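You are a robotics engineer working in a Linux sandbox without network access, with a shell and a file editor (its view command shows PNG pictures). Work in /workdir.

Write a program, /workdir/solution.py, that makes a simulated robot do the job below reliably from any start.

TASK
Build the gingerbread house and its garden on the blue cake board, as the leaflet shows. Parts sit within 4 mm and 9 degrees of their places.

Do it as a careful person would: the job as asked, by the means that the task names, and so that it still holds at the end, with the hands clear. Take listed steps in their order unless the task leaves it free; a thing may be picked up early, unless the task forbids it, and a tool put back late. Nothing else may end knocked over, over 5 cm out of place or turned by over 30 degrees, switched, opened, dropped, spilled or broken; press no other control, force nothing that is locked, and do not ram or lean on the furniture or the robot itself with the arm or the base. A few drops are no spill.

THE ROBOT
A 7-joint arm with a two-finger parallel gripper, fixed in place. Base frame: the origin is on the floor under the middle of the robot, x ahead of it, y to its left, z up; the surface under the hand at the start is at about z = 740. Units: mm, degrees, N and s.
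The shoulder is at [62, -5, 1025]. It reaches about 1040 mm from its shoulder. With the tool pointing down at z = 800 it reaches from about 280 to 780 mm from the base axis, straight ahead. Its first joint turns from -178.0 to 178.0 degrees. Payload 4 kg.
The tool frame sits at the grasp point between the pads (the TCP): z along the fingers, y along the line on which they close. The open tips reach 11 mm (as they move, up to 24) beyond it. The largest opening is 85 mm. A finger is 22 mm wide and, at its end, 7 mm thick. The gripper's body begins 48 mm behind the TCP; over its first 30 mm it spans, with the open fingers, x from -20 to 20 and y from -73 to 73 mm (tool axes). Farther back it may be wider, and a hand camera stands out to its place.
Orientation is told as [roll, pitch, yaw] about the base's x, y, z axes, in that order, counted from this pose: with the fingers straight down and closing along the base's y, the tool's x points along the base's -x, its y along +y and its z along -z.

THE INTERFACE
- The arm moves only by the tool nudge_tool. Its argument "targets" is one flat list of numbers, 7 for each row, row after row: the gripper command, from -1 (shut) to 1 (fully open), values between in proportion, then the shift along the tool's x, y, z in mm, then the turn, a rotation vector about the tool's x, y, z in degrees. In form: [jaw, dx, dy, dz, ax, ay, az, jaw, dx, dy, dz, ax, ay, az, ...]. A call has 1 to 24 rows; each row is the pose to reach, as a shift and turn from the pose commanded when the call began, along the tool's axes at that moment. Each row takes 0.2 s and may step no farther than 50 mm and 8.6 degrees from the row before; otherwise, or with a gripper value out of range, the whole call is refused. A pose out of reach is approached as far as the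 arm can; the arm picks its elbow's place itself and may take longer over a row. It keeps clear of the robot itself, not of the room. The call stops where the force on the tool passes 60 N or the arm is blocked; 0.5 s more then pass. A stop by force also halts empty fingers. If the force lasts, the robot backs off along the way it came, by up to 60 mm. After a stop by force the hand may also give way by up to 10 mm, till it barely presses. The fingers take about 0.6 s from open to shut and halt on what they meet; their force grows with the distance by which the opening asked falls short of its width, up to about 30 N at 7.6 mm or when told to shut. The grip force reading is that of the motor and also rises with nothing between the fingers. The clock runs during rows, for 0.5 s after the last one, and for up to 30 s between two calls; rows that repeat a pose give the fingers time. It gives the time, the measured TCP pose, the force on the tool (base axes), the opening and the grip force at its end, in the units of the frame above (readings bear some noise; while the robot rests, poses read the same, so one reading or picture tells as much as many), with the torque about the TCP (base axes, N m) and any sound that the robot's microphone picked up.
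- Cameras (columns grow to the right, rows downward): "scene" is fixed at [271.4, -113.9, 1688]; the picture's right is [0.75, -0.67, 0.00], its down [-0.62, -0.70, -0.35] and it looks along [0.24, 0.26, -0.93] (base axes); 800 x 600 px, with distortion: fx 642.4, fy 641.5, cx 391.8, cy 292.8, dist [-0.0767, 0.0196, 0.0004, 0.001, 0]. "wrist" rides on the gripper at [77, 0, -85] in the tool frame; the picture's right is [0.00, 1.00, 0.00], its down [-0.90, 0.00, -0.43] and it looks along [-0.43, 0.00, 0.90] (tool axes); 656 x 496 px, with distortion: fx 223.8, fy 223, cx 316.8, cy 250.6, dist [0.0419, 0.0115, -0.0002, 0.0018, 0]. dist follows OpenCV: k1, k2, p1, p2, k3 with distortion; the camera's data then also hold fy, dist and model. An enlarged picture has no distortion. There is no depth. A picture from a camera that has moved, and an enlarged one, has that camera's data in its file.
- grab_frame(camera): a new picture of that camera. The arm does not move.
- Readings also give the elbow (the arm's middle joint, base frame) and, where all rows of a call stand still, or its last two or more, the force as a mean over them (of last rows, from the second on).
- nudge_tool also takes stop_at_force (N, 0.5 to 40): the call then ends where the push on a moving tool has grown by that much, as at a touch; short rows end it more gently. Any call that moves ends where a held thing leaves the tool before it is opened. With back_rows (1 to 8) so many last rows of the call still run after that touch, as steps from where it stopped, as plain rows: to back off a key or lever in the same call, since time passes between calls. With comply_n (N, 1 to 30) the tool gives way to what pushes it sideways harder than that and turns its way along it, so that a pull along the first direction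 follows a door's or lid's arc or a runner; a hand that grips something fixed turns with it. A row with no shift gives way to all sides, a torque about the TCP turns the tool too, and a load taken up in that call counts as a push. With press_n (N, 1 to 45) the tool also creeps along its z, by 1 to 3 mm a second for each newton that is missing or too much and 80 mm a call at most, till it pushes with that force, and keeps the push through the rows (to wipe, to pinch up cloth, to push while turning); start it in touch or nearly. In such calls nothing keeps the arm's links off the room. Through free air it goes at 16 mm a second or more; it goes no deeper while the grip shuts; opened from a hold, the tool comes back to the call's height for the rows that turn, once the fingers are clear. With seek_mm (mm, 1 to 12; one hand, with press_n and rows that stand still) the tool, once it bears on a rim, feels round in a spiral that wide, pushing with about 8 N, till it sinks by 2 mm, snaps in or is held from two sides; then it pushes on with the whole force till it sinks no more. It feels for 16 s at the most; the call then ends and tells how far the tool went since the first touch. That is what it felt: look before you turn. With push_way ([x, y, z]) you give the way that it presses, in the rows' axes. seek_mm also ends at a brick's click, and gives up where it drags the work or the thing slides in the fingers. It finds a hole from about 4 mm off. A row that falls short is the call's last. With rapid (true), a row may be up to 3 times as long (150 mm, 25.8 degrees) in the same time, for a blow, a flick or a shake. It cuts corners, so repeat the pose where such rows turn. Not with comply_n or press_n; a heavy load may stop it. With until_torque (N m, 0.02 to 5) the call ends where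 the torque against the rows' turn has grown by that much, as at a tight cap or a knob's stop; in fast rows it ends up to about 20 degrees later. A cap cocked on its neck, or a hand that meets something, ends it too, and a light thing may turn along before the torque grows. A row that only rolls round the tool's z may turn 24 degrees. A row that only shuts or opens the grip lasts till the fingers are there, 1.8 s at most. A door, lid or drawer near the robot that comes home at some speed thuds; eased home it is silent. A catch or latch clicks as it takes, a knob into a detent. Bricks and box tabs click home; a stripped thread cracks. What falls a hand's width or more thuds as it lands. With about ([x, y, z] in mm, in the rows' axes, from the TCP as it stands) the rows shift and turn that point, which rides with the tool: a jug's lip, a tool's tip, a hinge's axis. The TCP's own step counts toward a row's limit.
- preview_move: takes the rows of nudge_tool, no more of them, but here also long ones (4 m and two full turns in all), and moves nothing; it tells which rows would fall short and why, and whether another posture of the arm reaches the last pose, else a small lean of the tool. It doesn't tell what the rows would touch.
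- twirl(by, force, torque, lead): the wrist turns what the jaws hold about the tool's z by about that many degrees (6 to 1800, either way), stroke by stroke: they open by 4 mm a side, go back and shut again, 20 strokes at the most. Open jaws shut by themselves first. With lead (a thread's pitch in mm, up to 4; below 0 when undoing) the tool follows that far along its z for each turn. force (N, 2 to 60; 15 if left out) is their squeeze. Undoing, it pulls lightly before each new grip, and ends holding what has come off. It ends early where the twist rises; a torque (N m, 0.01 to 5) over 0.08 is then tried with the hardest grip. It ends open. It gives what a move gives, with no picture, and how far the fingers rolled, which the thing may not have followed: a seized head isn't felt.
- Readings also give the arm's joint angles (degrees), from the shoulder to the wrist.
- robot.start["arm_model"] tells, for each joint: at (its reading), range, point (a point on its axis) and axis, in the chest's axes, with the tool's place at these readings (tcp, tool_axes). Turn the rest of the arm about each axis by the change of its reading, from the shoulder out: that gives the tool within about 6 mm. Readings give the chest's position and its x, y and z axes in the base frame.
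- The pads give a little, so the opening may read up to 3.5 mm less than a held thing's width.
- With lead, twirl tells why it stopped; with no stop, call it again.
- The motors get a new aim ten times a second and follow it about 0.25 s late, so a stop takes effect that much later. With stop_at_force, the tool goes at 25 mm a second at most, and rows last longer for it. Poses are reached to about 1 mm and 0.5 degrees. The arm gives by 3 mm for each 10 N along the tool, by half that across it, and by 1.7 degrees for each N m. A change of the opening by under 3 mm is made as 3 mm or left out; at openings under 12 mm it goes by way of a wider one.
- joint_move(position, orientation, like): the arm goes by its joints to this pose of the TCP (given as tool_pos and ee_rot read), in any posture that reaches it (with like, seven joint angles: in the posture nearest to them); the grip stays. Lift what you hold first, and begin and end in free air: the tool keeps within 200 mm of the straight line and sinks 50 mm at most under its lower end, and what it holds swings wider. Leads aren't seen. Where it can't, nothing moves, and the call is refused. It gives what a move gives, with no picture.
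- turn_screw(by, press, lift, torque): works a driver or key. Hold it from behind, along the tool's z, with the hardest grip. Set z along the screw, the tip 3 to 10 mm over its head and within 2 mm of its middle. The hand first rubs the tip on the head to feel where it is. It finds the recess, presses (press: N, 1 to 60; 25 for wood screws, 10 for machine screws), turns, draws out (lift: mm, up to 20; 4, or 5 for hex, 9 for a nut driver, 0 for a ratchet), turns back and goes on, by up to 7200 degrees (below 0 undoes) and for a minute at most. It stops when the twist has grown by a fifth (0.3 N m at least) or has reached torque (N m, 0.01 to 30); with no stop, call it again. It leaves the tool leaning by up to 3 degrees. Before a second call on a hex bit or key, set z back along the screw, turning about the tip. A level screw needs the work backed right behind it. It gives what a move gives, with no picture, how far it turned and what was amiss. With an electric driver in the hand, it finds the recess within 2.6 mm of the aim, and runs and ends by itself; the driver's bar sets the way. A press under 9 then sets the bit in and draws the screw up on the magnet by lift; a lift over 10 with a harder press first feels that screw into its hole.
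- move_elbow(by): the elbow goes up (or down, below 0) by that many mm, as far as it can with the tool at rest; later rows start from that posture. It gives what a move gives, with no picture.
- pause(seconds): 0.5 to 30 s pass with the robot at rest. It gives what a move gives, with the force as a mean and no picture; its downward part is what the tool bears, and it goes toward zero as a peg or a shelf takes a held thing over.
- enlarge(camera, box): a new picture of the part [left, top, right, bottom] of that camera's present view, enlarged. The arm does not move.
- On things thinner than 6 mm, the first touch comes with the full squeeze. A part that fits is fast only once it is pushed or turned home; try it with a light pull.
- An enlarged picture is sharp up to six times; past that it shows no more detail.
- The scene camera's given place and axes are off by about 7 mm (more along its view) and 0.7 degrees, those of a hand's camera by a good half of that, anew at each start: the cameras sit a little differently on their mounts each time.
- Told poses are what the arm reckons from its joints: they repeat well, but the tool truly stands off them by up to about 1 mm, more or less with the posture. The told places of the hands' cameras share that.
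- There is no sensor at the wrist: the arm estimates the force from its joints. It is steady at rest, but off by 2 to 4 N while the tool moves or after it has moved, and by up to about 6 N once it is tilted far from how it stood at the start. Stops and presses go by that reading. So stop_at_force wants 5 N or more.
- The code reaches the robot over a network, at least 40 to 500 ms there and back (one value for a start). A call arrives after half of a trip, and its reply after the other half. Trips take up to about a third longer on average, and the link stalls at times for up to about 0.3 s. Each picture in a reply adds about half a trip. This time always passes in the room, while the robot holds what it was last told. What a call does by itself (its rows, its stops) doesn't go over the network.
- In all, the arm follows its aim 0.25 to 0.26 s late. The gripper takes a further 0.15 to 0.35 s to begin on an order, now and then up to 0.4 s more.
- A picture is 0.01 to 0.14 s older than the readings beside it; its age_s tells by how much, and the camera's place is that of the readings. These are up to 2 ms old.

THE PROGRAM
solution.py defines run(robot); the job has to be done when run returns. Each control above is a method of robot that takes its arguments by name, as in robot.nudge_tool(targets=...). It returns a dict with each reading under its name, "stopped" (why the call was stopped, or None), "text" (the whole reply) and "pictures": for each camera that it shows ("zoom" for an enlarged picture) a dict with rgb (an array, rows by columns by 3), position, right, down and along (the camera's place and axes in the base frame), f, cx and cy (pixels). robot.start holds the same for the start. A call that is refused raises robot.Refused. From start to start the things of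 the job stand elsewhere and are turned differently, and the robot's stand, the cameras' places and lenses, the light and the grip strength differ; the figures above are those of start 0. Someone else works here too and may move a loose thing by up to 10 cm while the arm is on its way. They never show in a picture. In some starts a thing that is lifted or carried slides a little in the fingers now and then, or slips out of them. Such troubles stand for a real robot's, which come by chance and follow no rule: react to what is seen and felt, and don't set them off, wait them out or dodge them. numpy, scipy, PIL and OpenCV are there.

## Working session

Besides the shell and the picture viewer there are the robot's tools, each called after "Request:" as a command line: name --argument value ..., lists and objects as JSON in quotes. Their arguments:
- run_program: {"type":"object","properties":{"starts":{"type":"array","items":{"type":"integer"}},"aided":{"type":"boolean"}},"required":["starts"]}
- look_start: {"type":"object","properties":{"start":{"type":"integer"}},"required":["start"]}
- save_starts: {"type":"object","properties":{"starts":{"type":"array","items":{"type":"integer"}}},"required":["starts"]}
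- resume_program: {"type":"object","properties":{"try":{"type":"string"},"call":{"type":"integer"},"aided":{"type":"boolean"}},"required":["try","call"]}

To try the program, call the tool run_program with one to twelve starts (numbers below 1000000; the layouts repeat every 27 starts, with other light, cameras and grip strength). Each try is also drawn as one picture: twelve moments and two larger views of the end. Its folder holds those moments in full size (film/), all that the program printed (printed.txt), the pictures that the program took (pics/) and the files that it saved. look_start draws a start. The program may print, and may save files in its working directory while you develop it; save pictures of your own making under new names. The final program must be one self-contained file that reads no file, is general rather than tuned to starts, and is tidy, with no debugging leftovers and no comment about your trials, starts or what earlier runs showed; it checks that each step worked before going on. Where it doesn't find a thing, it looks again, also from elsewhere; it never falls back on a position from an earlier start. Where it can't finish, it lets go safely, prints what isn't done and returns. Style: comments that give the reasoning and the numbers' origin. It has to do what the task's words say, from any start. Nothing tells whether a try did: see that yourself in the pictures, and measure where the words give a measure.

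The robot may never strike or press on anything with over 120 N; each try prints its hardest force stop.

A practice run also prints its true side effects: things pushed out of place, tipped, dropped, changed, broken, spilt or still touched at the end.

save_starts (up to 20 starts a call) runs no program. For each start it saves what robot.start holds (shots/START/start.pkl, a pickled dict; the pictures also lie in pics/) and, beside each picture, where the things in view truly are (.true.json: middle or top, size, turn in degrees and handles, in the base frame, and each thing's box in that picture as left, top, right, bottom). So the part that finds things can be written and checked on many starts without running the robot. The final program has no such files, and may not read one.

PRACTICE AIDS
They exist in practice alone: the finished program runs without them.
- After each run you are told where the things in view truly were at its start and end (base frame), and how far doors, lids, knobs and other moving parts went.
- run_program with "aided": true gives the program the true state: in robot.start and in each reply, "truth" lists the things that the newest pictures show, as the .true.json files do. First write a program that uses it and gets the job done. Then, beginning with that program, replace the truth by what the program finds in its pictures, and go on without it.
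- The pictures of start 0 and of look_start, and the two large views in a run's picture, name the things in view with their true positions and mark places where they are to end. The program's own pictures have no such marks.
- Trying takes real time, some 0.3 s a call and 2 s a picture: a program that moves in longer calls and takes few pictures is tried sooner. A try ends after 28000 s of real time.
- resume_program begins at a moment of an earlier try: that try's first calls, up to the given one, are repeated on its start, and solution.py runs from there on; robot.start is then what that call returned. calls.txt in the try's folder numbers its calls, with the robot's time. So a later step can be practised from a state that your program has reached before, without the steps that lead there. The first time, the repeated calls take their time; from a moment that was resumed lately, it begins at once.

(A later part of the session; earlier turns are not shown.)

View /workdir/runs/036_start69/film.png

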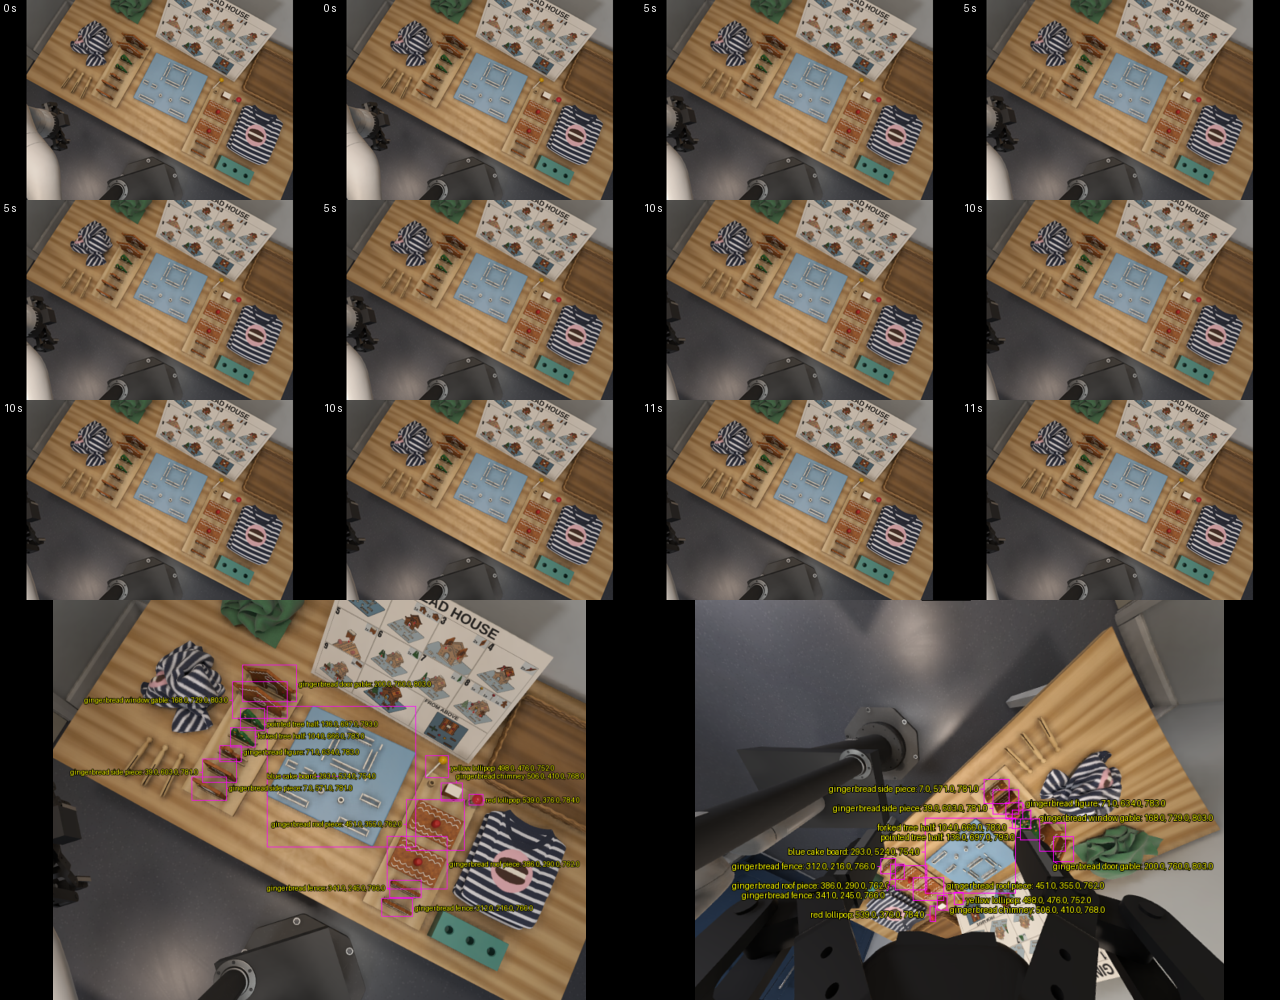

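```bash
cd /workdir && ls && wc -l src/*.py && cat src/d_arm.py
```

```text
bak
build.py
data
dev
dump.py
mosaic.py
pics
replay.py
runs
shots
solution.py
src
start0
   318 src/a_geom.py
   149 src/b_models.py
   409 src/c_vision.py
   198 src/d_arm.py
   215 src/e_parts.py
   188 src/f_bench.py
   383 src/g_finder.py
   184 src/h_planner.py
   243 src/i_builder.py
    91 src/z_dev.py
  2378 total
from c_vision import *  # DEV

# ------------------------------------------------------------------ the arm

DOWN = pose(y=180)     # the tool's axes when its told orientation is zero


class Setback(Exception):
    """A step didn't go as planned; the job can go on after another look."""


class Chain:
    """The arm's kinematics, from the model that the robot gives at the start."""

    def __init__(self, start):
        model = start["arm_model"]
        chest = np.eye(4)
        chest[:3, :3], chest[:3, 3] = np.transpose(start["chest axes"]), start["chest position"]
        self.at = np.radians(model["at"])
        # Some room is kept to each limit, as the robot picks its elbow's place itself.
        self.low, self.high = (np.radians(model["range"]) + np.radians([8, -8])).T
        self.axes, self.points = unit(np.array(model["axis"]) @ chest[:3, :3].T), apply(chest, model["point"])
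        self.tool = np.eye(4)
        self.tool[:3, :3] = Rotation.from_matrix(chest[:3, :3] @ np.transpose(model["tool_axes"])).as_matrix()
        self.tool[:3, 3] = apply(chest, model["tcp"])
        self.shoulder = np.r_[self.points[0, :2], self.points[1, 2]]
        self.crossers = np.array([np.cross(np.eye(3), axis) for axis in self.axes])

    def forward(self, q):
        """For rows of joint angles: the tool's poses, and each joint's axis and a point on it."""
        R, t = np.tile(np.eye(3), (len(q), 1, 1)), np.zeros((len(q), 3))
        axes, points = np.empty((2, len(q), 7, 3))
        for j, K in enumerate(self.crossers):
            axes[:, j], points[:, j] = R @ self.axes[j], R @ self.points[j] + t
            turn = (q[:, j] - self.at[j])[:, None, None]
            R = R @ (np.eye(3) + np.sin(turn) * K + (1 - np.cos(turn)) * (K @ K))
            t = points[:, j] - R @ self.points[j]
        T = np.tile(np.eye(4), (len(q), 1, 1))
        T[:, :3, :3], T[:, :3, 3] = R @ self.tool[:3, :3], R @ self.tool[:3, 3] + t
        return T, axes, points

    def stretch(self, T):
        """How far beyond its range each pose takes the wrist: within 728 mm of the
        shoulder (the straight arm has 735) and 250 mm clear of the robot's axis."""
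        wrist = T[..., :3, 3] - WRIST_LENGTH * T[..., :3, 2]
        return np.maximum(np.linalg.norm(wrist - self.shoulder, axis=-1) - 728,
                          250 - np.linalg.norm(wrist[..., :2], axis=-1))

    def drawn_in(self, T):
        """The poses, moved level toward the robot as far as it takes to reach them easily."""
        wrist = T[..., :3, 3] - WRIST_LENGTH * T[..., :3, 2] - self.shoulder
        most = np.sqrt((715 ** 2 - wrist[..., 2:] ** 2).clip(0))
        out = wrist * [1, 1, 0]
        return shifted(T, -unit(out) * (np.linalg.norm(out, axis=-1, keepdims=True) - most).clip(0))

    def solve(self, T, roll=150, slack=0):
        """Joint angles with the elbow up for each pose, and whether they reach it with
        the last joint within roll degrees of its middle and the wrist within slack of its range."""
        T = np.reshape(T, (-1, 4, 4))
        wrist = T[:, :3, 3] - WRIST_LENGTH * T[:, :3, 2] - self.shoulder
        q = np.tile(np.radians([0, 35, 0, 75, 0, 70, 0]), (len(T), 1))
        q[:, 0] = np.arctan2(wrist[:, 1], wrist[:, 0])
        for k in range(30):
            F, axes, points = self.forward(q)
            if k == 0:
                D = np.swapaxes(F[:, :3, :3], 1, 2) @ T[:, :3, :3]
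                q[:, 6] = -np.arctan2(D[:, 1, 0] - D[:, 0, 1], D[:, 0, 0] + D[:, 1, 1])
                continue
            # 300 mm of shift weigh as much as a radian of turn.
            turn = Rotation.from_matrix(T[:, :3, :3] @ np.swapaxes(F[:, :3, :3], 1, 2)).as_rotvec()
            error = np.c_[(T[:, :3, 3] - F[:, :3, 3]) / 300, turn][..., None]
            J = np.concatenate([np.cross(axes, F[:, None, :3, 3] - points) / 300, axes], 2)
            drift = np.zeros((len(T), 7, 1))
            drift[:, 2, 0] = -0.3 * q[:, 2] * (k < 22)
            Jt = np.swapaxes(J, 1, 2)
            step = (drift + J @ np.linalg.solve(Jt @ J + 1e-3 * np.eye(6), error - Jt @ drift))[..., 0]
            q += step * np.minimum(1, 0.4 / np.abs(step).max(1, keepdims=True).clip(1e-9))
            q[:, :6] = q[:, :6].clip(self.low[:6], self.high[:6])
            q[:, 6] = (q[:, 6] + np.pi) % (2 * np.pi) - np.pi
        reached = np.linalg.norm(error[..., 0], axis=1) * 300 < 1 + slack
        return q, reached & (np.abs(q[:, 6]) < np.radians(roll)) & (self.stretch(T) < slack)


class Arm:
    """The robot's controls, and what it last told of itself."""

    def __init__(self, robot):
        self.robot, self.chain = robot, Chain(robot.start)
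        self.note(robot.start)
        self.asked = min(85.0, self.opening)
        self.lens = robot.start["pictures"]["wrist"]
        self.told_camera = inv(self.T) @ camera_pose(self.lens)
        self.mount, self.cast = np.eye(4), np.zeros(2)

    @property
    def camera(self):
        """The hand camera's true pose in the tool frame."""
        return self.told_camera @ self.mount

    def note(self, reply, aim=None):
        """Keep the readings, and the commanded pose from which the next rows will count.

        The tool ends about 0.3 mm and 0.15 degrees off that pose, at random. Chasing this
        error only makes the arm hunt, so within three times as much the reading corrects
        the aim by a small share only. After a stop, the reading is all there is to go by.
        """
        roll, pitch, yaw = reply["ee_rot"]
        self.T = pose(reply["tool_pos"], roll, pitch, yaw) @ DOWN
        self.q = np.radians(reply["joint angles"])
        self.opening, self.squeeze = reply["opening"], reply["grasp_force"]
        self.stopped = reply.get("stopped")
        self.aim = self.T
        if aim is not None and not self.stopped:
            usual, kept = np.repeat([0.9, 0.45], 3), np.repeat([0.8, 0.93], 3)
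            self.aim = self.T @ twist(untwist(inv(self.T) @ aim).clip(-usual, usual) * kept)
        log("   arm", reply, None if aim is None else untwist(inv(aim) @ self.T))  # DEV

    def call(self, control, **arguments):
        try:
            return getattr(self.robot, control)(**arguments)
        except self.robot.Refused as refusal:
            raise Setback(f"{control} was refused: {refusal}") from refusal

    def send(self, poses, **options):
        rows = [[2 * self.asked / 85 - 1, *untwist(inv(self.aim) @ T)] for T in poses]
        self.note(self.call("nudge_tool", targets=np.ravel(rows).tolist(), **options), poses[-1])

    def follow(self, path, stride=40, **options):
        """Go through the poses in straight lines, at most stride mm and 7.5 degrees a row."""
        poses = [self.aim]
        for B in path:
            A = poses[-1]
            distance, turn = apart(A, B)
            rows = int(max(distance / stride, turn / 7.5)) + 1
            poses += [between(A, B, (k + 1) / rows) for k in range(rows)]
        # The first and last steps are halved, so as not to jolt what is held.
        poses[0] = between(poses[0], poses[1], 0.5)
        poses[-1:] = [between(poses[-2], poses[-1], 0.7), poses[-1], poses[-1]]
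        for batch in np.array_split(poses, -(-len(poses) // 24)):
            self.send(batch, **options)
            if self.stopped:
                raise Setback(f"the arm was stopped: {self.stopped}")
            distance, turn = apart(self.T, batch[-1])
            if distance > 8 or turn > 1.5:
                raise Setback("the arm fell short of its aim")

    def raise_elbow(self):
        """Over many moves the elbow drifts to one side, which uses up the joints' range."""
        if abs(np.degrees(self.q[2])) > 30:
            with contextlib.suppress(Setback):
                self.note(self.call("move_elbow", by=200), self.aim)

    def unwind(self, T):
        """If the arm is wound far from its plain posture, go to T by the joints to end in
        that posture. For free air only. If that is refused, the arm works as it is."""
        plain = self.chain.solve([self.T, T])[0]
        if np.degrees(np.abs(self.q - plain[0])[:6].max()) > 45:
            angles = Rotation.from_matrix((T @ DOWN)[:3, :3]).as_euler("xyz", degrees=True)
            with contextlib.suppress(Setback):
                self.note(self.call("joint_move", position=T[:3, 3].tolist(), orientation=angles.tolist(),
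                                    like=np.degrees(plain[1]).tolist()))

    def jaw(self, opening):
        self.asked = float(np.clip(opening, 0, 85))
        self.send([self.aim])

    def pinch(self, width, shortfalls):
        """Close on a thing of this width with 2 to 5 N; False if it isn't what was expected.

        The pads' give keeps the squeeze that low while the opening asked lies 0.7 to 1 mm under
        the width. Beyond that come 20 N, which snap gingerbread, so the ask goes down in small
        steps. Changes of under 3 mm aren't made as asked, so each try starts from the open hand.
        """
        wide = self.asked
        for short in shortfalls:
            self.jaw(width - short)
            log("pinch", width, short, self.opening, self.squeeze)  # DEV
            if self.squeeze > (1.2 if short == shortfalls[-1] else 1.7):
                return abs(self.opening - width) < 2
            self.jaw(wide)
        return False

    def look(self, points, margin):
        """An enlarged hand picture of the part of the view that holds these points."""
        lens = self.lens
        p = apply(inv(self.T @ self.camera), points)
        p = p[:, :2] / p[:, 2:].clip(20)
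        p *= 1 + lens["dist"][0] * np.sum(p ** 2, 1, keepdims=True).clip(0, 3)
        uv = p * lens["f"] + (lens["cx"], lens["cy"])
        size = np.array(lens["rgb"].shape[1::-1])
        low, high = (uv.min(0) - margin).clip(0, size), (uv.max(0) + margin).clip(0, size)
        half = size / 2 * np.clip(((high - low) / size).max(), 1 / 5, 1)
        middle = ((low + high) / 2).clip(half, size - half)
        box = np.r_[middle - half, middle + half].round().astype(int)
        picture = self.call("enlarge", camera="wrist", box=box.tolist())["pictures"]["zoom"]
        view = View(picture, camera_pose(picture) @ self.mount, self.cast)
        record(view, picture, self)  # DEV
        return view
```

```bash
cd /workdir && cat src/f_bench.py
```

```text
from e_parts import *  # DEV

# ------------------------------------------------------------------ the bench and getting about on it

CLUTTER = 800.0    # the cloths and boxes around the work reach about 60 mm above the table
MARGIN = 12.0      # kept to everything on the way from place to place
CLOSE = (3.3, 7.5)  # mm and degrees: the task's 4 and 9, less what a measurement may be off by


class Relief:
    """The height of whatever is within MARGIN of each spot around the robot."""

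    CELL, REACH = 4.0, 1200.0

    def __init__(self, things):
        heights = np.full((int(2 * self.REACH / self.CELL),) * 2, CLUTTER, np.float32)
        for solid, T in things:
            points = apply(T, solid.skin(3 if solid.radius < 200 else 10)[0])
            np.maximum.at(heights, self.cells(points), points[:, 2])
        size = 2 * int(MARGIN / self.CELL) + 1
        self.heights = cv2.dilate(heights, cv2.getStructuringElement(cv2.MORPH_ELLIPSE, (size, size)))

    def cells(self, points):
        k = ((points[..., :2] + self.REACH) / self.CELL).astype(int).clip(0, int(2 * self.REACH / self.CELL) - 1)
        return k[..., 0], k[..., 1]

    def lift(self, poses, points):
        """How far each pose has to go up for its points to clear everything."""
        p = apply(poses, points)
        return (self.heights[self.cells(p)] + MARGIN - p[..., 2]).max(-1)


def room(points, things):
    """How near each set of points comes to the table or the things, up to 5 mm."""
    gaps = [solid.distance(apply(inv(T), points), 5).min(-1) for solid, T in things]
    return np.min([points[..., 2].min(-1) - TABLE_TOP, *gaps], 0).clip(max=5)


def arch(needs):
    """The lowest heights, one for each need, that meet them all without a dip between."""
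    heights = np.array(needs, float)
    for i, j in itertools.combinations(range(len(needs)), 2):
        heights[i:j + 1] = np.maximum(heights[i:j + 1], np.linspace(needs[i], needs[j], j - i + 1))
    return heights


class Bench:
    """Where everything is, and the ways for the hand between it."""

    def __init__(self, arm):
        self.arm = arm
        self.board, self.leaflet = Thing("board", BOARD), Thing("leaflet", LEAFLET_ROOM)
        self.slotted, self.flat = Thing("slotted holder", SLOTTED), Thing("flat holder", FLAT)
        self.parts = kit(self.slotted, self.flat)
        self.things = [self.board, self.slotted, self.flat, self.leaflet, *self.parts]
        # The part in the fingers, the grip on it, and its pose in the tool frame: as it
        # was gripped and as it was last seen.
        self.held, self.grip, self.gripped, self.in_hand = None, None, None, None

    def around(self, *leaving):
        """The (solid, pose) pairs of the things that have been found, without these."""
        return [(t.solid, t.T) for t in self.things if t.T is not None and t not in (self.held, *leaving)]

    def screens(self, T):
        """What of the hand and its load would stand before the camera with the tool at T."""
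        hand = [(fingers(round(max(self.arm.opening, 1))), T)]
        return hand + [(self.held.solid, T @ self.in_hand)] if self.held else hand

    def look(self, points, margin=10):
        view = self.arm.look(points, margin)
        view.screens = self.screens(view.T @ inv(self.arm.camera))
        return view

    def move(self, thing, T):
        """Note a thing's new pose, and take along what rests on it."""
        for part in self.parts:
            if part.base is thing and part.T is not None:
                part.T = T @ inv(thing.T) @ part.T
        thing.T = T

    def in_place(self, part):
        if part is self.held or part.T is None:
            return False
        return np.all(np.less(part.kind.error(part.T, self.board.T @ part.goal), CLOSE))

    def relief(self):
        return Relief(self.around())

    def moving_points(self, opening=None):
        """The surface of the hand and of what it holds, in the tool frame."""
        points = hand_points(round(self.arm.asked if opening is None else opening))
        return np.r_[points, apply(self.in_hand, self.held.solid.skin(5)[0])] if self.held else points

    def route(self, A, joints, B):
        """Poses that lead up from A, over everything and down to B, or None.

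        The tool turns as the joints would take it from their angles at A, which keeps the
        last joint within its range. The way bows toward the robot where that saves a climb,
        and is drawn in where the climb takes it out of reach.
        """
        chain, points, relief = self.arm.chain, self.moving_points(), self.relief()
        q = np.r_[[joints], chain.solve(B)[0]]
        steps = int(max(np.linalg.norm(B[:2, 3] - A[:2, 3]) / 17, np.degrees(np.abs(q[1] - q[0]).max()) / 3.5)) + 1
        share = np.linspace(0, 1, 2 * (steps // 2) + 3)[:, None]
        level = chain.forward(q[0] + share * (q[1] - q[0]))[0]
        level[0], level[-1] = A, B
        line = A[:3, 3] + share * (B[:3, 3] - A[:3, 3])
        ways = []
        for bow in (0, 50, 100):
            poses = level.copy()
            poses[:, :3, 3] = line - unit(line * [1, 1, 0]) * bow * np.sin(np.pi * share)
            for _ in range(2):
                poses[1:-1] = chain.drawn_in(poses[1:-1])
                poses[:, 2, 3] = line[:, 2]
                poses[:, 2, 3] = arch(line[:, 2] + relief.lift(poses, points).clip(0))
            ways.append((poses[:, 2, 3].max() + bow / 2, poses[::2]))
        for _, poses in sorted(ways, key=lambda way: way[0]):
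            # A repeated pose keeps the lagging arm from cutting a corner.
            rise = [poses[0]] * 2 if poses[0, 2, 3] > A[2, 3] + 1 else []
            fall = [poses[-1]] * 2 if poses[-1, 2, 3] > B[2, 3] + 1 else []
            path = [*rise, *poses[1:-1], *fall, B]
            if chain.solve(path, roll=180, slack=5)[1].all():
                return path
        return None

    def way_to(self, T):
        """A route from here to T, if need be by way of a high pose near the robot."""
        arm = self.arm
        path = self.route(arm.T, arm.q, T)
        if path is None:
            bearing = np.degrees(np.arctan2(*(arm.T + T)[1::-1, 3]))
            via = pose(z=bearing) @ pose((450, 0, TABLE_TOP + 300), z=180) @ DOWN
            legs = self.route(arm.T, arm.q, via), self.route(via, arm.chain.solve(via)[0][0], T)
            path = [*legs[0], *legs[1]] if all(legs) else None
        return path

    def travel(self, T):
        path = self.way_to(T)
        if path is None:
            raise Setback("there is no clear way there")
        self.arm.follow(path, 45)
        self.arm.raise_elbow()

    def viewpoints(self, target, distance):
        """Clear, reachable tool poses that have the target this far from the camera, in the
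        part of the picture that the fingers leave free."""
        poses = []
        for yaw, pitch, aside, up in itertools.product(range(0, 360, 20), (-20, 0, 20), (-25, 0, 25), (10, 25)):
            T = pose(z=yaw) @ DOWN @ pose(y=pitch)
            C = T @ self.arm.camera
            poses.append(shifted(T, target - apply(C @ pose(x=up, y=aside), distance * Z)))
        poses = np.array(poses)
        poses = poses[(self.relief().lift(poses, self.moving_points()) < 0) & (self.arm.chain.stretch(poses) < -15)]
        q, reached = self.arm.chain.solve(poses) if len(poses) else (np.zeros((0, 7)), [])
        return poses[reached], q[reached]

    def tour(self, points, count, leaving=(), earlier=(), turning=False, face=None):
        """Look at these points from so many sides, each one well apart from those before.
        With turning, the tool's headings are well apart too. face is the normal of a
        plate, which tells little when seen edge on."""
        centre = (points.min(0) + points.max(0)) / 2
        distance = max(165.0, 1.3 * np.linalg.norm(points - centre, axis=1).max())
        options = [self.viewpoints(centre, distance + more) for more in (0, 70)]
        poses, q = (np.concatenate(c) for c in zip(*options))
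        cameras = poses @ self.arm.camera
        ways = cameras[:, :3, 3] - centre
        own = np.linalg.norm(ways, axis=1) / 100 + ((angle(ways, Z) - 27) / 15) ** 2
        if face is not None:
            own += ((0.6 - np.abs(unit(ways) @ face)).clip(0) / 0.15) ** 2
        probes = points[np.random.default_rng(0).permutation(len(points))[:40]]
        others, views = self.around(*leaving), []
        for _ in range(count):
            cost = own + 0.5 * np.abs(q - self.arm.q).max(1)
            for view in [*earlier, *views]:
                cost += ((45 - angle(ways, view.eye - centre)).clip(0) / 15) ** 2
                cost += turning * ((75 - angle(cameras[:, :3, 0], view.T[:3, 0])).clip(0) / 15) ** 2
            best = np.argsort(cost)[:25]
            for i in best:
                view = View(self.arm.lens, cameras[i], screens=self.screens(poses[i]))
                cost[i] += 8 * (1 - view.sees(probes, others).mean())
            for i in best[np.argsort(cost[best])][:8]:
                if self.way_to(poses[i]):
                    self.travel(poses[i])
                    views.append(self.look(points))
                    break
        if not views:
            raise Setback("there is no place to look from")
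        return views
```

```bash
cd /workdir && cat src/g_finder.py
```

```text
from f_bench import *  # DEV

# ------------------------------------------------------------------ finding things

GOOD = 0.55        # a right pose has over this share of its outline on the pictures' edges
ON_TABLE = (8, 8, 0.3, 0.03, 0.03, 3)     # the freedom of a slab that lies on the table
ON_MOUNT = (4, 4, 6, 0.5, 0.5, 0.5)       # the hand camera's told pose is off by about 4 mm and 0.4 degrees

SLAB = Solid(BOARD.shapes[:1])
# For the first search: the board's top in a rim of table, and the foot of the leaflet on the table.
RIMMED_BOARD = Pattern(*[("blue", (-130, -117, 0), (130, 117, 0))] * 4,
                       *[("wood", (s * 132, -130, -13), (s * 145, 130, -13)) for s in (-1, 1)],
                       *[("wood", (-130, s * 120, -13), (130, s * 133, -13)) for s in (-1, 1)])
LEAFLET_FOOT = Pattern(*[("white", (s * 208, 1, 2), (s * x, 9, 18)) for s in (-1, 1) for x in (0, 170)],
                       *[("wood", (s * 210, -20, 0), (0, -2, 0)) for s in (-1, 1)],
                       *[("wood", (s * 214, -5, 0), (s * 245, 9, 18)) for s in (-1, 1)])


def bounds(solid, T, more=0.0):
    """The corners of a box around a solid."""
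    return apply(T, list(itertools.product(*zip(solid.low - more, solid.high + more))))


def levelled(T, z):
    return pose((*T[:2, 3], z), z=heading(T))


def surface(solid, T):
    return apply(T, solid.patches(200)[0])


def stayed(part, T):
    """Whether a pose is the part's known one, but for the errors of measurement."""
    return np.all(np.less(part.kind.error(T, part.T), (2.5, 4)))


def merit(found):
    return found.support


def best_fit(solid, starts, views, freedom, others=(), reaches=(5,), pivot=None):
    """The best of the fits from each of some poses. A wide scan can be led astray by
    shadows and a narrow one can fall short, so more than one reach may be tried."""
    fits = [fit(solid, T, views, freedom, others, reach, T @ pose(solid.middle) if pivot is None else pivot)
            for T in starts for reach in reaches]
    return max(fits, key=merit, default=Fit(None))


def blue_patch(picture):
    """Where a picture shows a light blue patch as large as the board, or None."""
    view = View(picture, camera_pose(picture))
    cells = np.mgrid[-1000:1000:10, -1000:1000:10].transpose(1, 2, 0)
    uv = view.project(np.dstack([cells, np.full(cells.shape[:2], BOARD_TOP)]))
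    # The floor and the clothes have blue in them too, but are darker than the picture's average.
    light = view.smooth(1.0)[..., 2] > np.median(view.rgb)
    blue = sample(view.colour("blue") * light, uv)
    share = cv2.blur(blue, (19, 19)) - 0.7 * cv2.blur(blue, (45, 45))
    best = np.unravel_index(share.argmax(), share.shape)
    return np.r_[cells[best], TABLE_TOP] if share[best] > 0.2 else None


class Finder:
    """Finds the things on the bench and keeps the bench's account of them up to date."""

    def __init__(self, bench):
        self.bench, self.arm = bench, bench.arm

    def overview(self, spot):
        """Three wide pictures around a spot, from well above the leaflet's top."""
        reach = np.clip(np.hypot(*spot[:2]) - 220, 390, 520)
        bearing = np.degrees(np.arctan2(spot[1], spot[0]))
        first = -np.sign(np.degrees(self.arm.q[0]) - bearing) or 1
        views = []
        for turn in (-22, 0, 22):
            T = pose(z=bearing + first * turn) @ pose((reach, 0, TABLE_TOP + 360), z=180) @ DOWN @ pose(y=20)
            if self.bench.leaflet.T is None:
                # Till it is known where the leaflet stands, the hand has to stay above it.
                if self.arm.T[2, 3] < T[2, 3] - 10:
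                    self.arm.follow([self.arm.chain.drawn_in(shifted(self.arm.T, Z * (T[2, 3] - self.arm.T[2, 3])))])
                self.arm.unwind(T)
            self.bench.travel(T)
            views.append(self.bench.look(apply(T @ self.arm.camera, [(-78, -100, 100), (78, 15, 100)]), 0))
        return views

    def spots_to_try(self):
        """Where the board may be: by the first pictures, by the scene camera once the arm
        has moved, and at last all around the front of the robot."""
        for picture in self.arm.robot.start["pictures"].values():
            yield blue_patch(picture)
        for bearing in (0, 70, -70):
            yield apply(pose(z=bearing), 550 * X)
            yield blue_patch(self.arm.call("grab_frame", camera="scene")["pictures"]["scene"])

    def find_board(self, views, centre, reach, mount=None):
        """Find the board by its outline first, as the rails are too much alike to be matched
        from far off; then they tell which way round it lies. mount is as for fit()."""
        clues = Clues(views)
        places = clues.spots("blue", grid(centre, reach, 15, [BOARD_TOP]), 50, 120)
        slabs = clues.hunt(RIMMED_BOARD, spun(0 * Z, places, 10), (10, 10, 0, 0, 0, 5), keep=1, count=400)
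        fits = [fit(SLAB, T @ pose(z=turn), views, ON_TABLE, reach=20, mount=mount) for T in slabs for turn in (0, 90)]
        slab = max(fits, key=merit, default=Fit(None))
        log("slab", slab)  # DEV
        if slab.quality < GOOD:
            return False
        self.remount(slab.mount, views)
        found = best_fit(BOARD, [slab.T, slab.T @ pose(z=180)], views, ON_TABLE, reaches=[4])
        log("board", found, untwist(slab.mount))  # DEV
        self.bench.move(self.bench.board, levelled(found.T, BOARD_TOP))
        return True

    def remount(self, correction, views):
        self.arm.mount = self.arm.mount @ correction
        for view in views:
            view.T = view.T @ correction

    def packed(self, holder):
        """The parts that are still on a holder, as one solid in the holder's frame. The
        small ones are left out, as they may have been knocked off."""
        parts = [p for p in self.bench.parts if p.base is holder and p.solid.radius > 36]
        return joined([(p.solid, p.rest) for p in parts]) if parts else None

    def survey(self):
        """Find everything, and learn how the hand camera sits on its mount."""
        bench, arm = self.bench, self.arm
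        for thing in bench.things:
            thing.T = None
        arm.jaw(85)
        for spot in self.spots_to_try():
            if spot is not None:
                views = self.overview(spot)
                for view in views:
                    view.wobble = 2.0       # the camera's mount isn't known yet
                # The table fills most of these pictures.
                self.balance(views, np.concatenate([v.chroma()[::8, ::8].reshape(-1, 2) for v in views]), WOOD_CHROMA)
                if self.find_board(views, spot, 350, ON_MOUNT):
                    break
        else:
            raise Setback("the board isn't to be seen")
        top = apply(bench.board.T, grid(0 * Z, 110, 8, [0]))
        self.balance(views, np.concatenate([sample(v.chroma(), v.project(top[v.sees(top)])) for v in views]), BLUE_CHROMA)
        for part in bench.parts:
            part.base = part.holder
        self.find_leaflet(views)
        for holder in (bench.slotted, bench.flat):
            self.find_holder(holder, views)
        show("overview", views, bench.around(bench.leaflet) + [(LEAFLET, bench.leaflet.T)])  # DEV
        views += self.calibrate(views)
        self.find_leaflet(views[:3])
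        # A holder that was partly out of the pictures may have been taken the wrong way round.
        for holder in (bench.slotted, bench.flat):
            views += bench.tour(apply(holder.T, grid(0 * Z, 1, 0.1, [0]) * [230, 110, 0]), 2, [holder])
            self.find_holder(holder, views)
        self.take_stock(views)

    def take_stock(self, views=None):
        """Check on everything from above, and look for what isn't where it was."""
        bench = self.bench
        if views is None:
            views = self.overview(bench.board.T[:3, 3])
            self.follow_board(views)
            for holder in (bench.slotted, bench.flat):
                self.follow_holder(holder, views)
        missing = []
        for part in bench.parts:
            if part is not bench.held and part.T is not None:
                found = self.refit(part, views)
                if found.quality > GOOD:
                    # What was measured from near by stands, unless the part seems to have moved.
                    if part.base is not bench.board:
                        part.T = found.T
                    elif not stayed(part, found.T):
                        part.T, part.base = found.T, None
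                # Built parts hide and shade each other, so it takes more to call one of them gone.
                elif found.count > 15 and found.quality < (0.25 if part.base is bench.board else GOOD):
                    missing.append((part, found.quality))
        for part, _ in missing:
            part.last, part.T, part.base = part.T, None, None
        for part in bench.parts:
            if part is not bench.held and part.T is None:
                self.search(part, views, bench.board.T[:3, 3], 450)
        for part, quality in missing:
            if part.T is None and quality > 0.25:
                part.T = part.last
        show("stock", views, bench.around(bench.leaflet))  # DEV

    def follow_board(self, views):
        bench = self.bench
        found = fit(BOARD, bench.board.T, views, ON_TABLE, bench.around(bench.board, bench.leaflet), reach=5)
        log("board", found)  # DEV
        if found.quality > GOOD:
            bench.move(bench.board, levelled(found.T, BOARD_TOP))
        elif not self.find_board(views, bench.board.T[:3, 3], 200):
            raise Setback("the board isn't to be seen")

    def follow_holder(self, holder, views):
        """A holder is much the colour of the table, so it is found by the parts on it."""
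        bench, packed = self.bench, self.packed(holder)
        if packed is None:
            return
        found = fit(packed, holder.T, views, ON_TABLE, reach=8)
        if found.quality < 0.45:
            places = grid(apply(holder.T, packed.middle), 130, 8, [holder.T[2, 3] + packed.middle[2]])
            poses = spun(packed.middle, places, 6)
            poses = poses[angle(poses[:, :3, 0], holder.T[:3, 0]) < 50]
            clues = Clues(views, bench.around(*[p for p in bench.parts if p.base is holder]))
            starts = clues.hunt(packed, poses, (6, 6, 0, 0, 0, 3), keep=3, count=300)
            found = best_fit(packed, starts, views, ON_TABLE, reaches=[7])
        log(holder.name, found)  # DEV
        if found.quality > 0.45:
            bench.move(holder, levelled(found.T, TABLE_TOP + HOLDER_THICK))

    def find_leaflet(self, views):
        """It stands behind the board and faces the robot."""
        centre, clues = self.bench.board.T[:3, 3], Clues(views)
        poses = spun(0 * Z, grid(centre, 380, 12, [TABLE_TOP]), 6)
        back = poses[:, :3, 1]
        poses = poses[(angle(back, poses[:, :3, 3] - centre) < 30) & (angle(back, centre * [1, 1, 0]) < 60)]
        self.bench.leaflet.T = clues.hunt(LEAFLET_FOOT, poses, (8, 8, 0, 0, 0, 3), keep=1, count=240)[0]

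    def find_holder(self, holder, views):
        """The trees mark the slotted holder, and a roof's knob the flat one."""
        bench, level = self.bench, TABLE_TOP + HOLDER_THICK
        colour, anchor = ("green", (0, 0, 25)) if holder is bench.slotted else ("red", (-35, 0, 18))
        parts = [part for part in bench.parts if part.holder is holder]
        clues = Clues(views, bench.around(holder, *parts))
        places = clues.spots(colour, grid(bench.board.T[:3, 3], 450, 8, [level + anchor[2]]), 3, 2000)
        starts = clues.hunt(self.packed(holder), spun(anchor, places, 6), (8, 8, 0, 0, 0, 3), keep=3, count=300)
        found = best_fit(self.packed(holder), starts, views, ON_TABLE, reaches=[7])
        log(holder.name, found)  # DEV
        if found.quality < 0.3:
            raise Setback(f"the {holder.name} isn't to be seen")
        holder.T = levelled(found.T, level)
        for part in parts:
            part.T = holder.T @ part.rest

    def balance(self, views, shades, known):
        """Take the camera's colour cast from the shades of a surface of known colour."""
        self.arm.cast = np.clip(self.arm.cast + np.median(shades, 0) - known, -0.25, 0.25)
        for view in views:
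            view.cast = self.arm.cast
            view.forget()

    def calibrate(self, distant):
        """Solve for the board's pose and the camera's mount together, from four sides and
        from afar. Here too the bare slab comes first."""
        bench = self.bench
        views = bench.tour(surface(BOARD, bench.board.T), 4, [bench.board], turning=True) + distant
        for view in distant:
            view.wobble = 0.6
        for solid, reach in ((SLAB, 20), (SLAB, 6), (BOARD, 3), (BOARD, 1.5)):
            found = fit(solid, levelled(bench.board.T, BOARD_TOP), views, ON_TABLE, reach=reach, mount=ON_MOUNT)
            log("calibrated", found, untwist(found.mount))  # DEV
            bench.board.T = found.T
            self.remount(found.mount, views)
        if found.quality < GOOD:
            raise Setback("the board moved while it was being measured")
        return views[:-len(distant)]

    def refit(self, part, views, freedom=None):
        """The pose of a part that should be resting where it was last known."""
        freedom = freedom or ((2, 2, 0.7, 3, 3, 3) if part.kind.round else (2, 2, 0.5, 0.6, 0.3, 1.5))
        others = self.bench.around(part, self.bench.leaflet)
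        found = best_fit(part.solid, [part.T], views, freedom, others, (2, 4))
        log("confirm", part.name, found)  # DEV
        return found

    def confirm(self, part, view, freedom=None, least=GOOD):
        found = self.refit(part, [view], freedom)
        if found.quality > least and found.count > 10:
            part.T = found.T
        return part.T is found.T

    def measure(self, part, views, others):
        """The pose of a part that may have tipped a little. Among like-coloured neighbours a
        wrong pose can fit well, so one counts for less the more it cuts into them or has moved."""
        def likelihood(found):
            depth = -room(apply(found.T, part.solid.skin(4)[0]), others)
            distance, turn = part.kind.error(found.T, part.T)
            moved = 0 if part.kind.round else distance + turn
            return found.support + 0.1 * found.weakest - 0.2 * max(depth - 1.3, 0) - 0.008 * moved

        return max((best_fit(part.solid, [T], views, (3, 3, 3, 6, 6, 6), others, [reach])
                    for T in part.kind.tipped(part.T) for reach in (2, 5)), key=likelihood)

    def study(self, part, views=()):
        """Measure a part that may have tipped or shifted, from near by and from two sides, or
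        from two more if those leave a doubt. views are any pictures of it that there are already."""
        bench, expected, views, settled = self.bench, part.T, list(views), 0
        others, face = bench.around(part, bench.leaflet), expected[:3, 1] if part.kind.flat else None
        built = part.kind.error(expected, bench.board.T @ part.goal)[0] < 30
        for count in (2, 4):
            views += bench.tour(surface(part.solid, expected), count - len(views), [part], views, face=face)
            # On the board, it is measured against the board in each picture.
            for view in views[settled:] if built else []:
                found = self.fit_board(view, expected)
                if found.quality > GOOD:
                    view.shift(bench.board.T @ inv(found.T))
            settled = len(views)
            found = self.measure(part, views, others)
            log("study", part.name, found, true_off(part, found.T))  # DEV
            show("study " + part.name, views, [(part.solid, found.T)])  # DEV
            # A fit that stays where the part was left needs less support from the pictures.
            enough = 0.5 if stayed(part, found.T) else 0.7
            part.T = part.kind.plain(found.T) if found.quality > enough else None
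            if part.T is not None or self.search(part, views, expected[:3, 3], 110):
                return
            part.T = expected
        part.last, part.T = expected, None
        raise Setback("it isn't where it was")

    def seek(self, part):
        """Look from three more sides around where a lost part was last known to be."""
        centre = np.r_[part.last[:2, 3], TABLE_TOP]
        views = self.bench.tour(grid(centre, 160, 25, [BOARD_TOP + 10]), 3)
        if not self.search(part, views, centre, 250):
            raise Setback("it isn't to be seen")

    def fit_board(self, view, place):
        """The board as one view shows it, best known around a place on it."""
        bench = self.bench
        found = best_fit(BOARD, [bench.board.T], [view], (2, 2, 0.2, 0.03, 0.03, 0.5),
                         bench.around(bench.board, bench.leaflet), (1.2, 3), pose(place[:3, 3]))
        log("board", found)  # DEV
        return found

    def check_board(self, view, place):
        """Refine the board's pose around a place on it."""
        found = self.fit_board(view, place)
        if found.quality > GOOD:
            self.bench.move(self.bench.board, levelled(found.T, BOARD_TOP))
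        return found.quality > GOOD

    def check_hold(self, view, pushed=False):
        """Measure how the held part sits in the fingers; False if it can't be made out.

        The camera sees a plate edge on, and can't tell how far that has slid along its line
        of sight. Other parts are also looked for where they would be after a slide: down by
        their weight, or up if they may have been pushed against something.
        """
        bench, part, grip = self.bench, self.bench.held, self.bench.grip
        tool, others = view.T @ inv(self.arm.camera), bench.around(bench.leaflet)
        bare = copy.copy(view)
        bare.screens = view.screens[:1]

        def after(drops, shift):
            starts = [shifted(tool @ bench.gripped, -drop * Z) for drop in drops]
            return best_fit(part.solid, starts, [bare], (*shift, *grip.contact.play), others, (2, 4), tool @ grip.pivot)

        found = after([0], (1, 0.5, 0.7))
        log("hold", "q%.2f/%.2f s%.2f n%d" % (found.quality, found.weakest, found.support, found.count), untwist(inv(tool @ grip.pivot) @ found.T @ grip.T @ grip.pivot), true_off(part, found.T))  # DEV
        if not part.kind.flat:
            slid = after([-3, -6, -9, -12] if pushed else [2, 5, 8], (2, 0.5, 2))
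            if slid.quality > 0.7 and slid.support > found.support + 0.12:
                log("slid", "q%.2f/%.2f s%.2f n%d" % (slid.quality, slid.weakest, slid.support, slid.count), untwist(inv(tool @ grip.pivot) @ slid.T @ grip.T @ grip.pivot), true_off(part, slid.T))  # DEV
                found, bench.gripped = slid, inv(tool) @ slid.T
        if found.quality > GOOD:
            bench.in_hand = inv(tool) @ found.T
        return found.quality > GOOD

    def search(self, part, views, centre, reach):
        """Look through the views for a part that may be lying anywhere within reach."""
        bench, kind = self.bench, part.kind
        others = bench.around(part, bench.leaflet)
        clues = Clues(views, bench.around(part), part.solid.radius)
        places = clues.spots(kind.colour, grid(centre, reach, 5, TABLE_TOP + np.arange(5, 80, 6)), 4, 400)
        if kind.round:
            # First the head, then the way its stick points.
            heads = clues.hunt(Solid(part.solid.shapes[:1]), spun(0 * Z, places, 360), (4, 4, 4, 0, 0, 0), keep=2)
            stances = [pose(y=lean) for lean in range(0, 140, 6)]
            starts = [T for H in heads
                      for T in clues.hunt(part.solid, spun(0 * Z, [H[:3, 3]], 6, stances), (1, 1, 1, 3, 3, 3), keep=2)]
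        else:
            starts = clues.hunt(part.solid, spun(part.solid.middle, places, 20, kind.stances), (4, 4, 4, 6, 6, 10), keep=6)
        fits = [best_fit(part.solid, [T], views, (4, 4, 4, 8, 8, 8), others, [4]) for T in starts]
        for f in fits: log("  candidate", f)  # DEV
        # It can't be under the table, nor any higher than the things on it could hold it.
        fits = [f for f in fits if f.quality > GOOD and f.count > 20
                and -6 < surface(part.solid, f.T)[:, 2].min() - TABLE_TOP < 110]
        if fits:
            found = max(fits, key=merit)
            log("search", part.name, found, true_off(part, found.T))  # DEV
            part.T, part.base = kind.plain(found.T), None
        return bool(fits)
```

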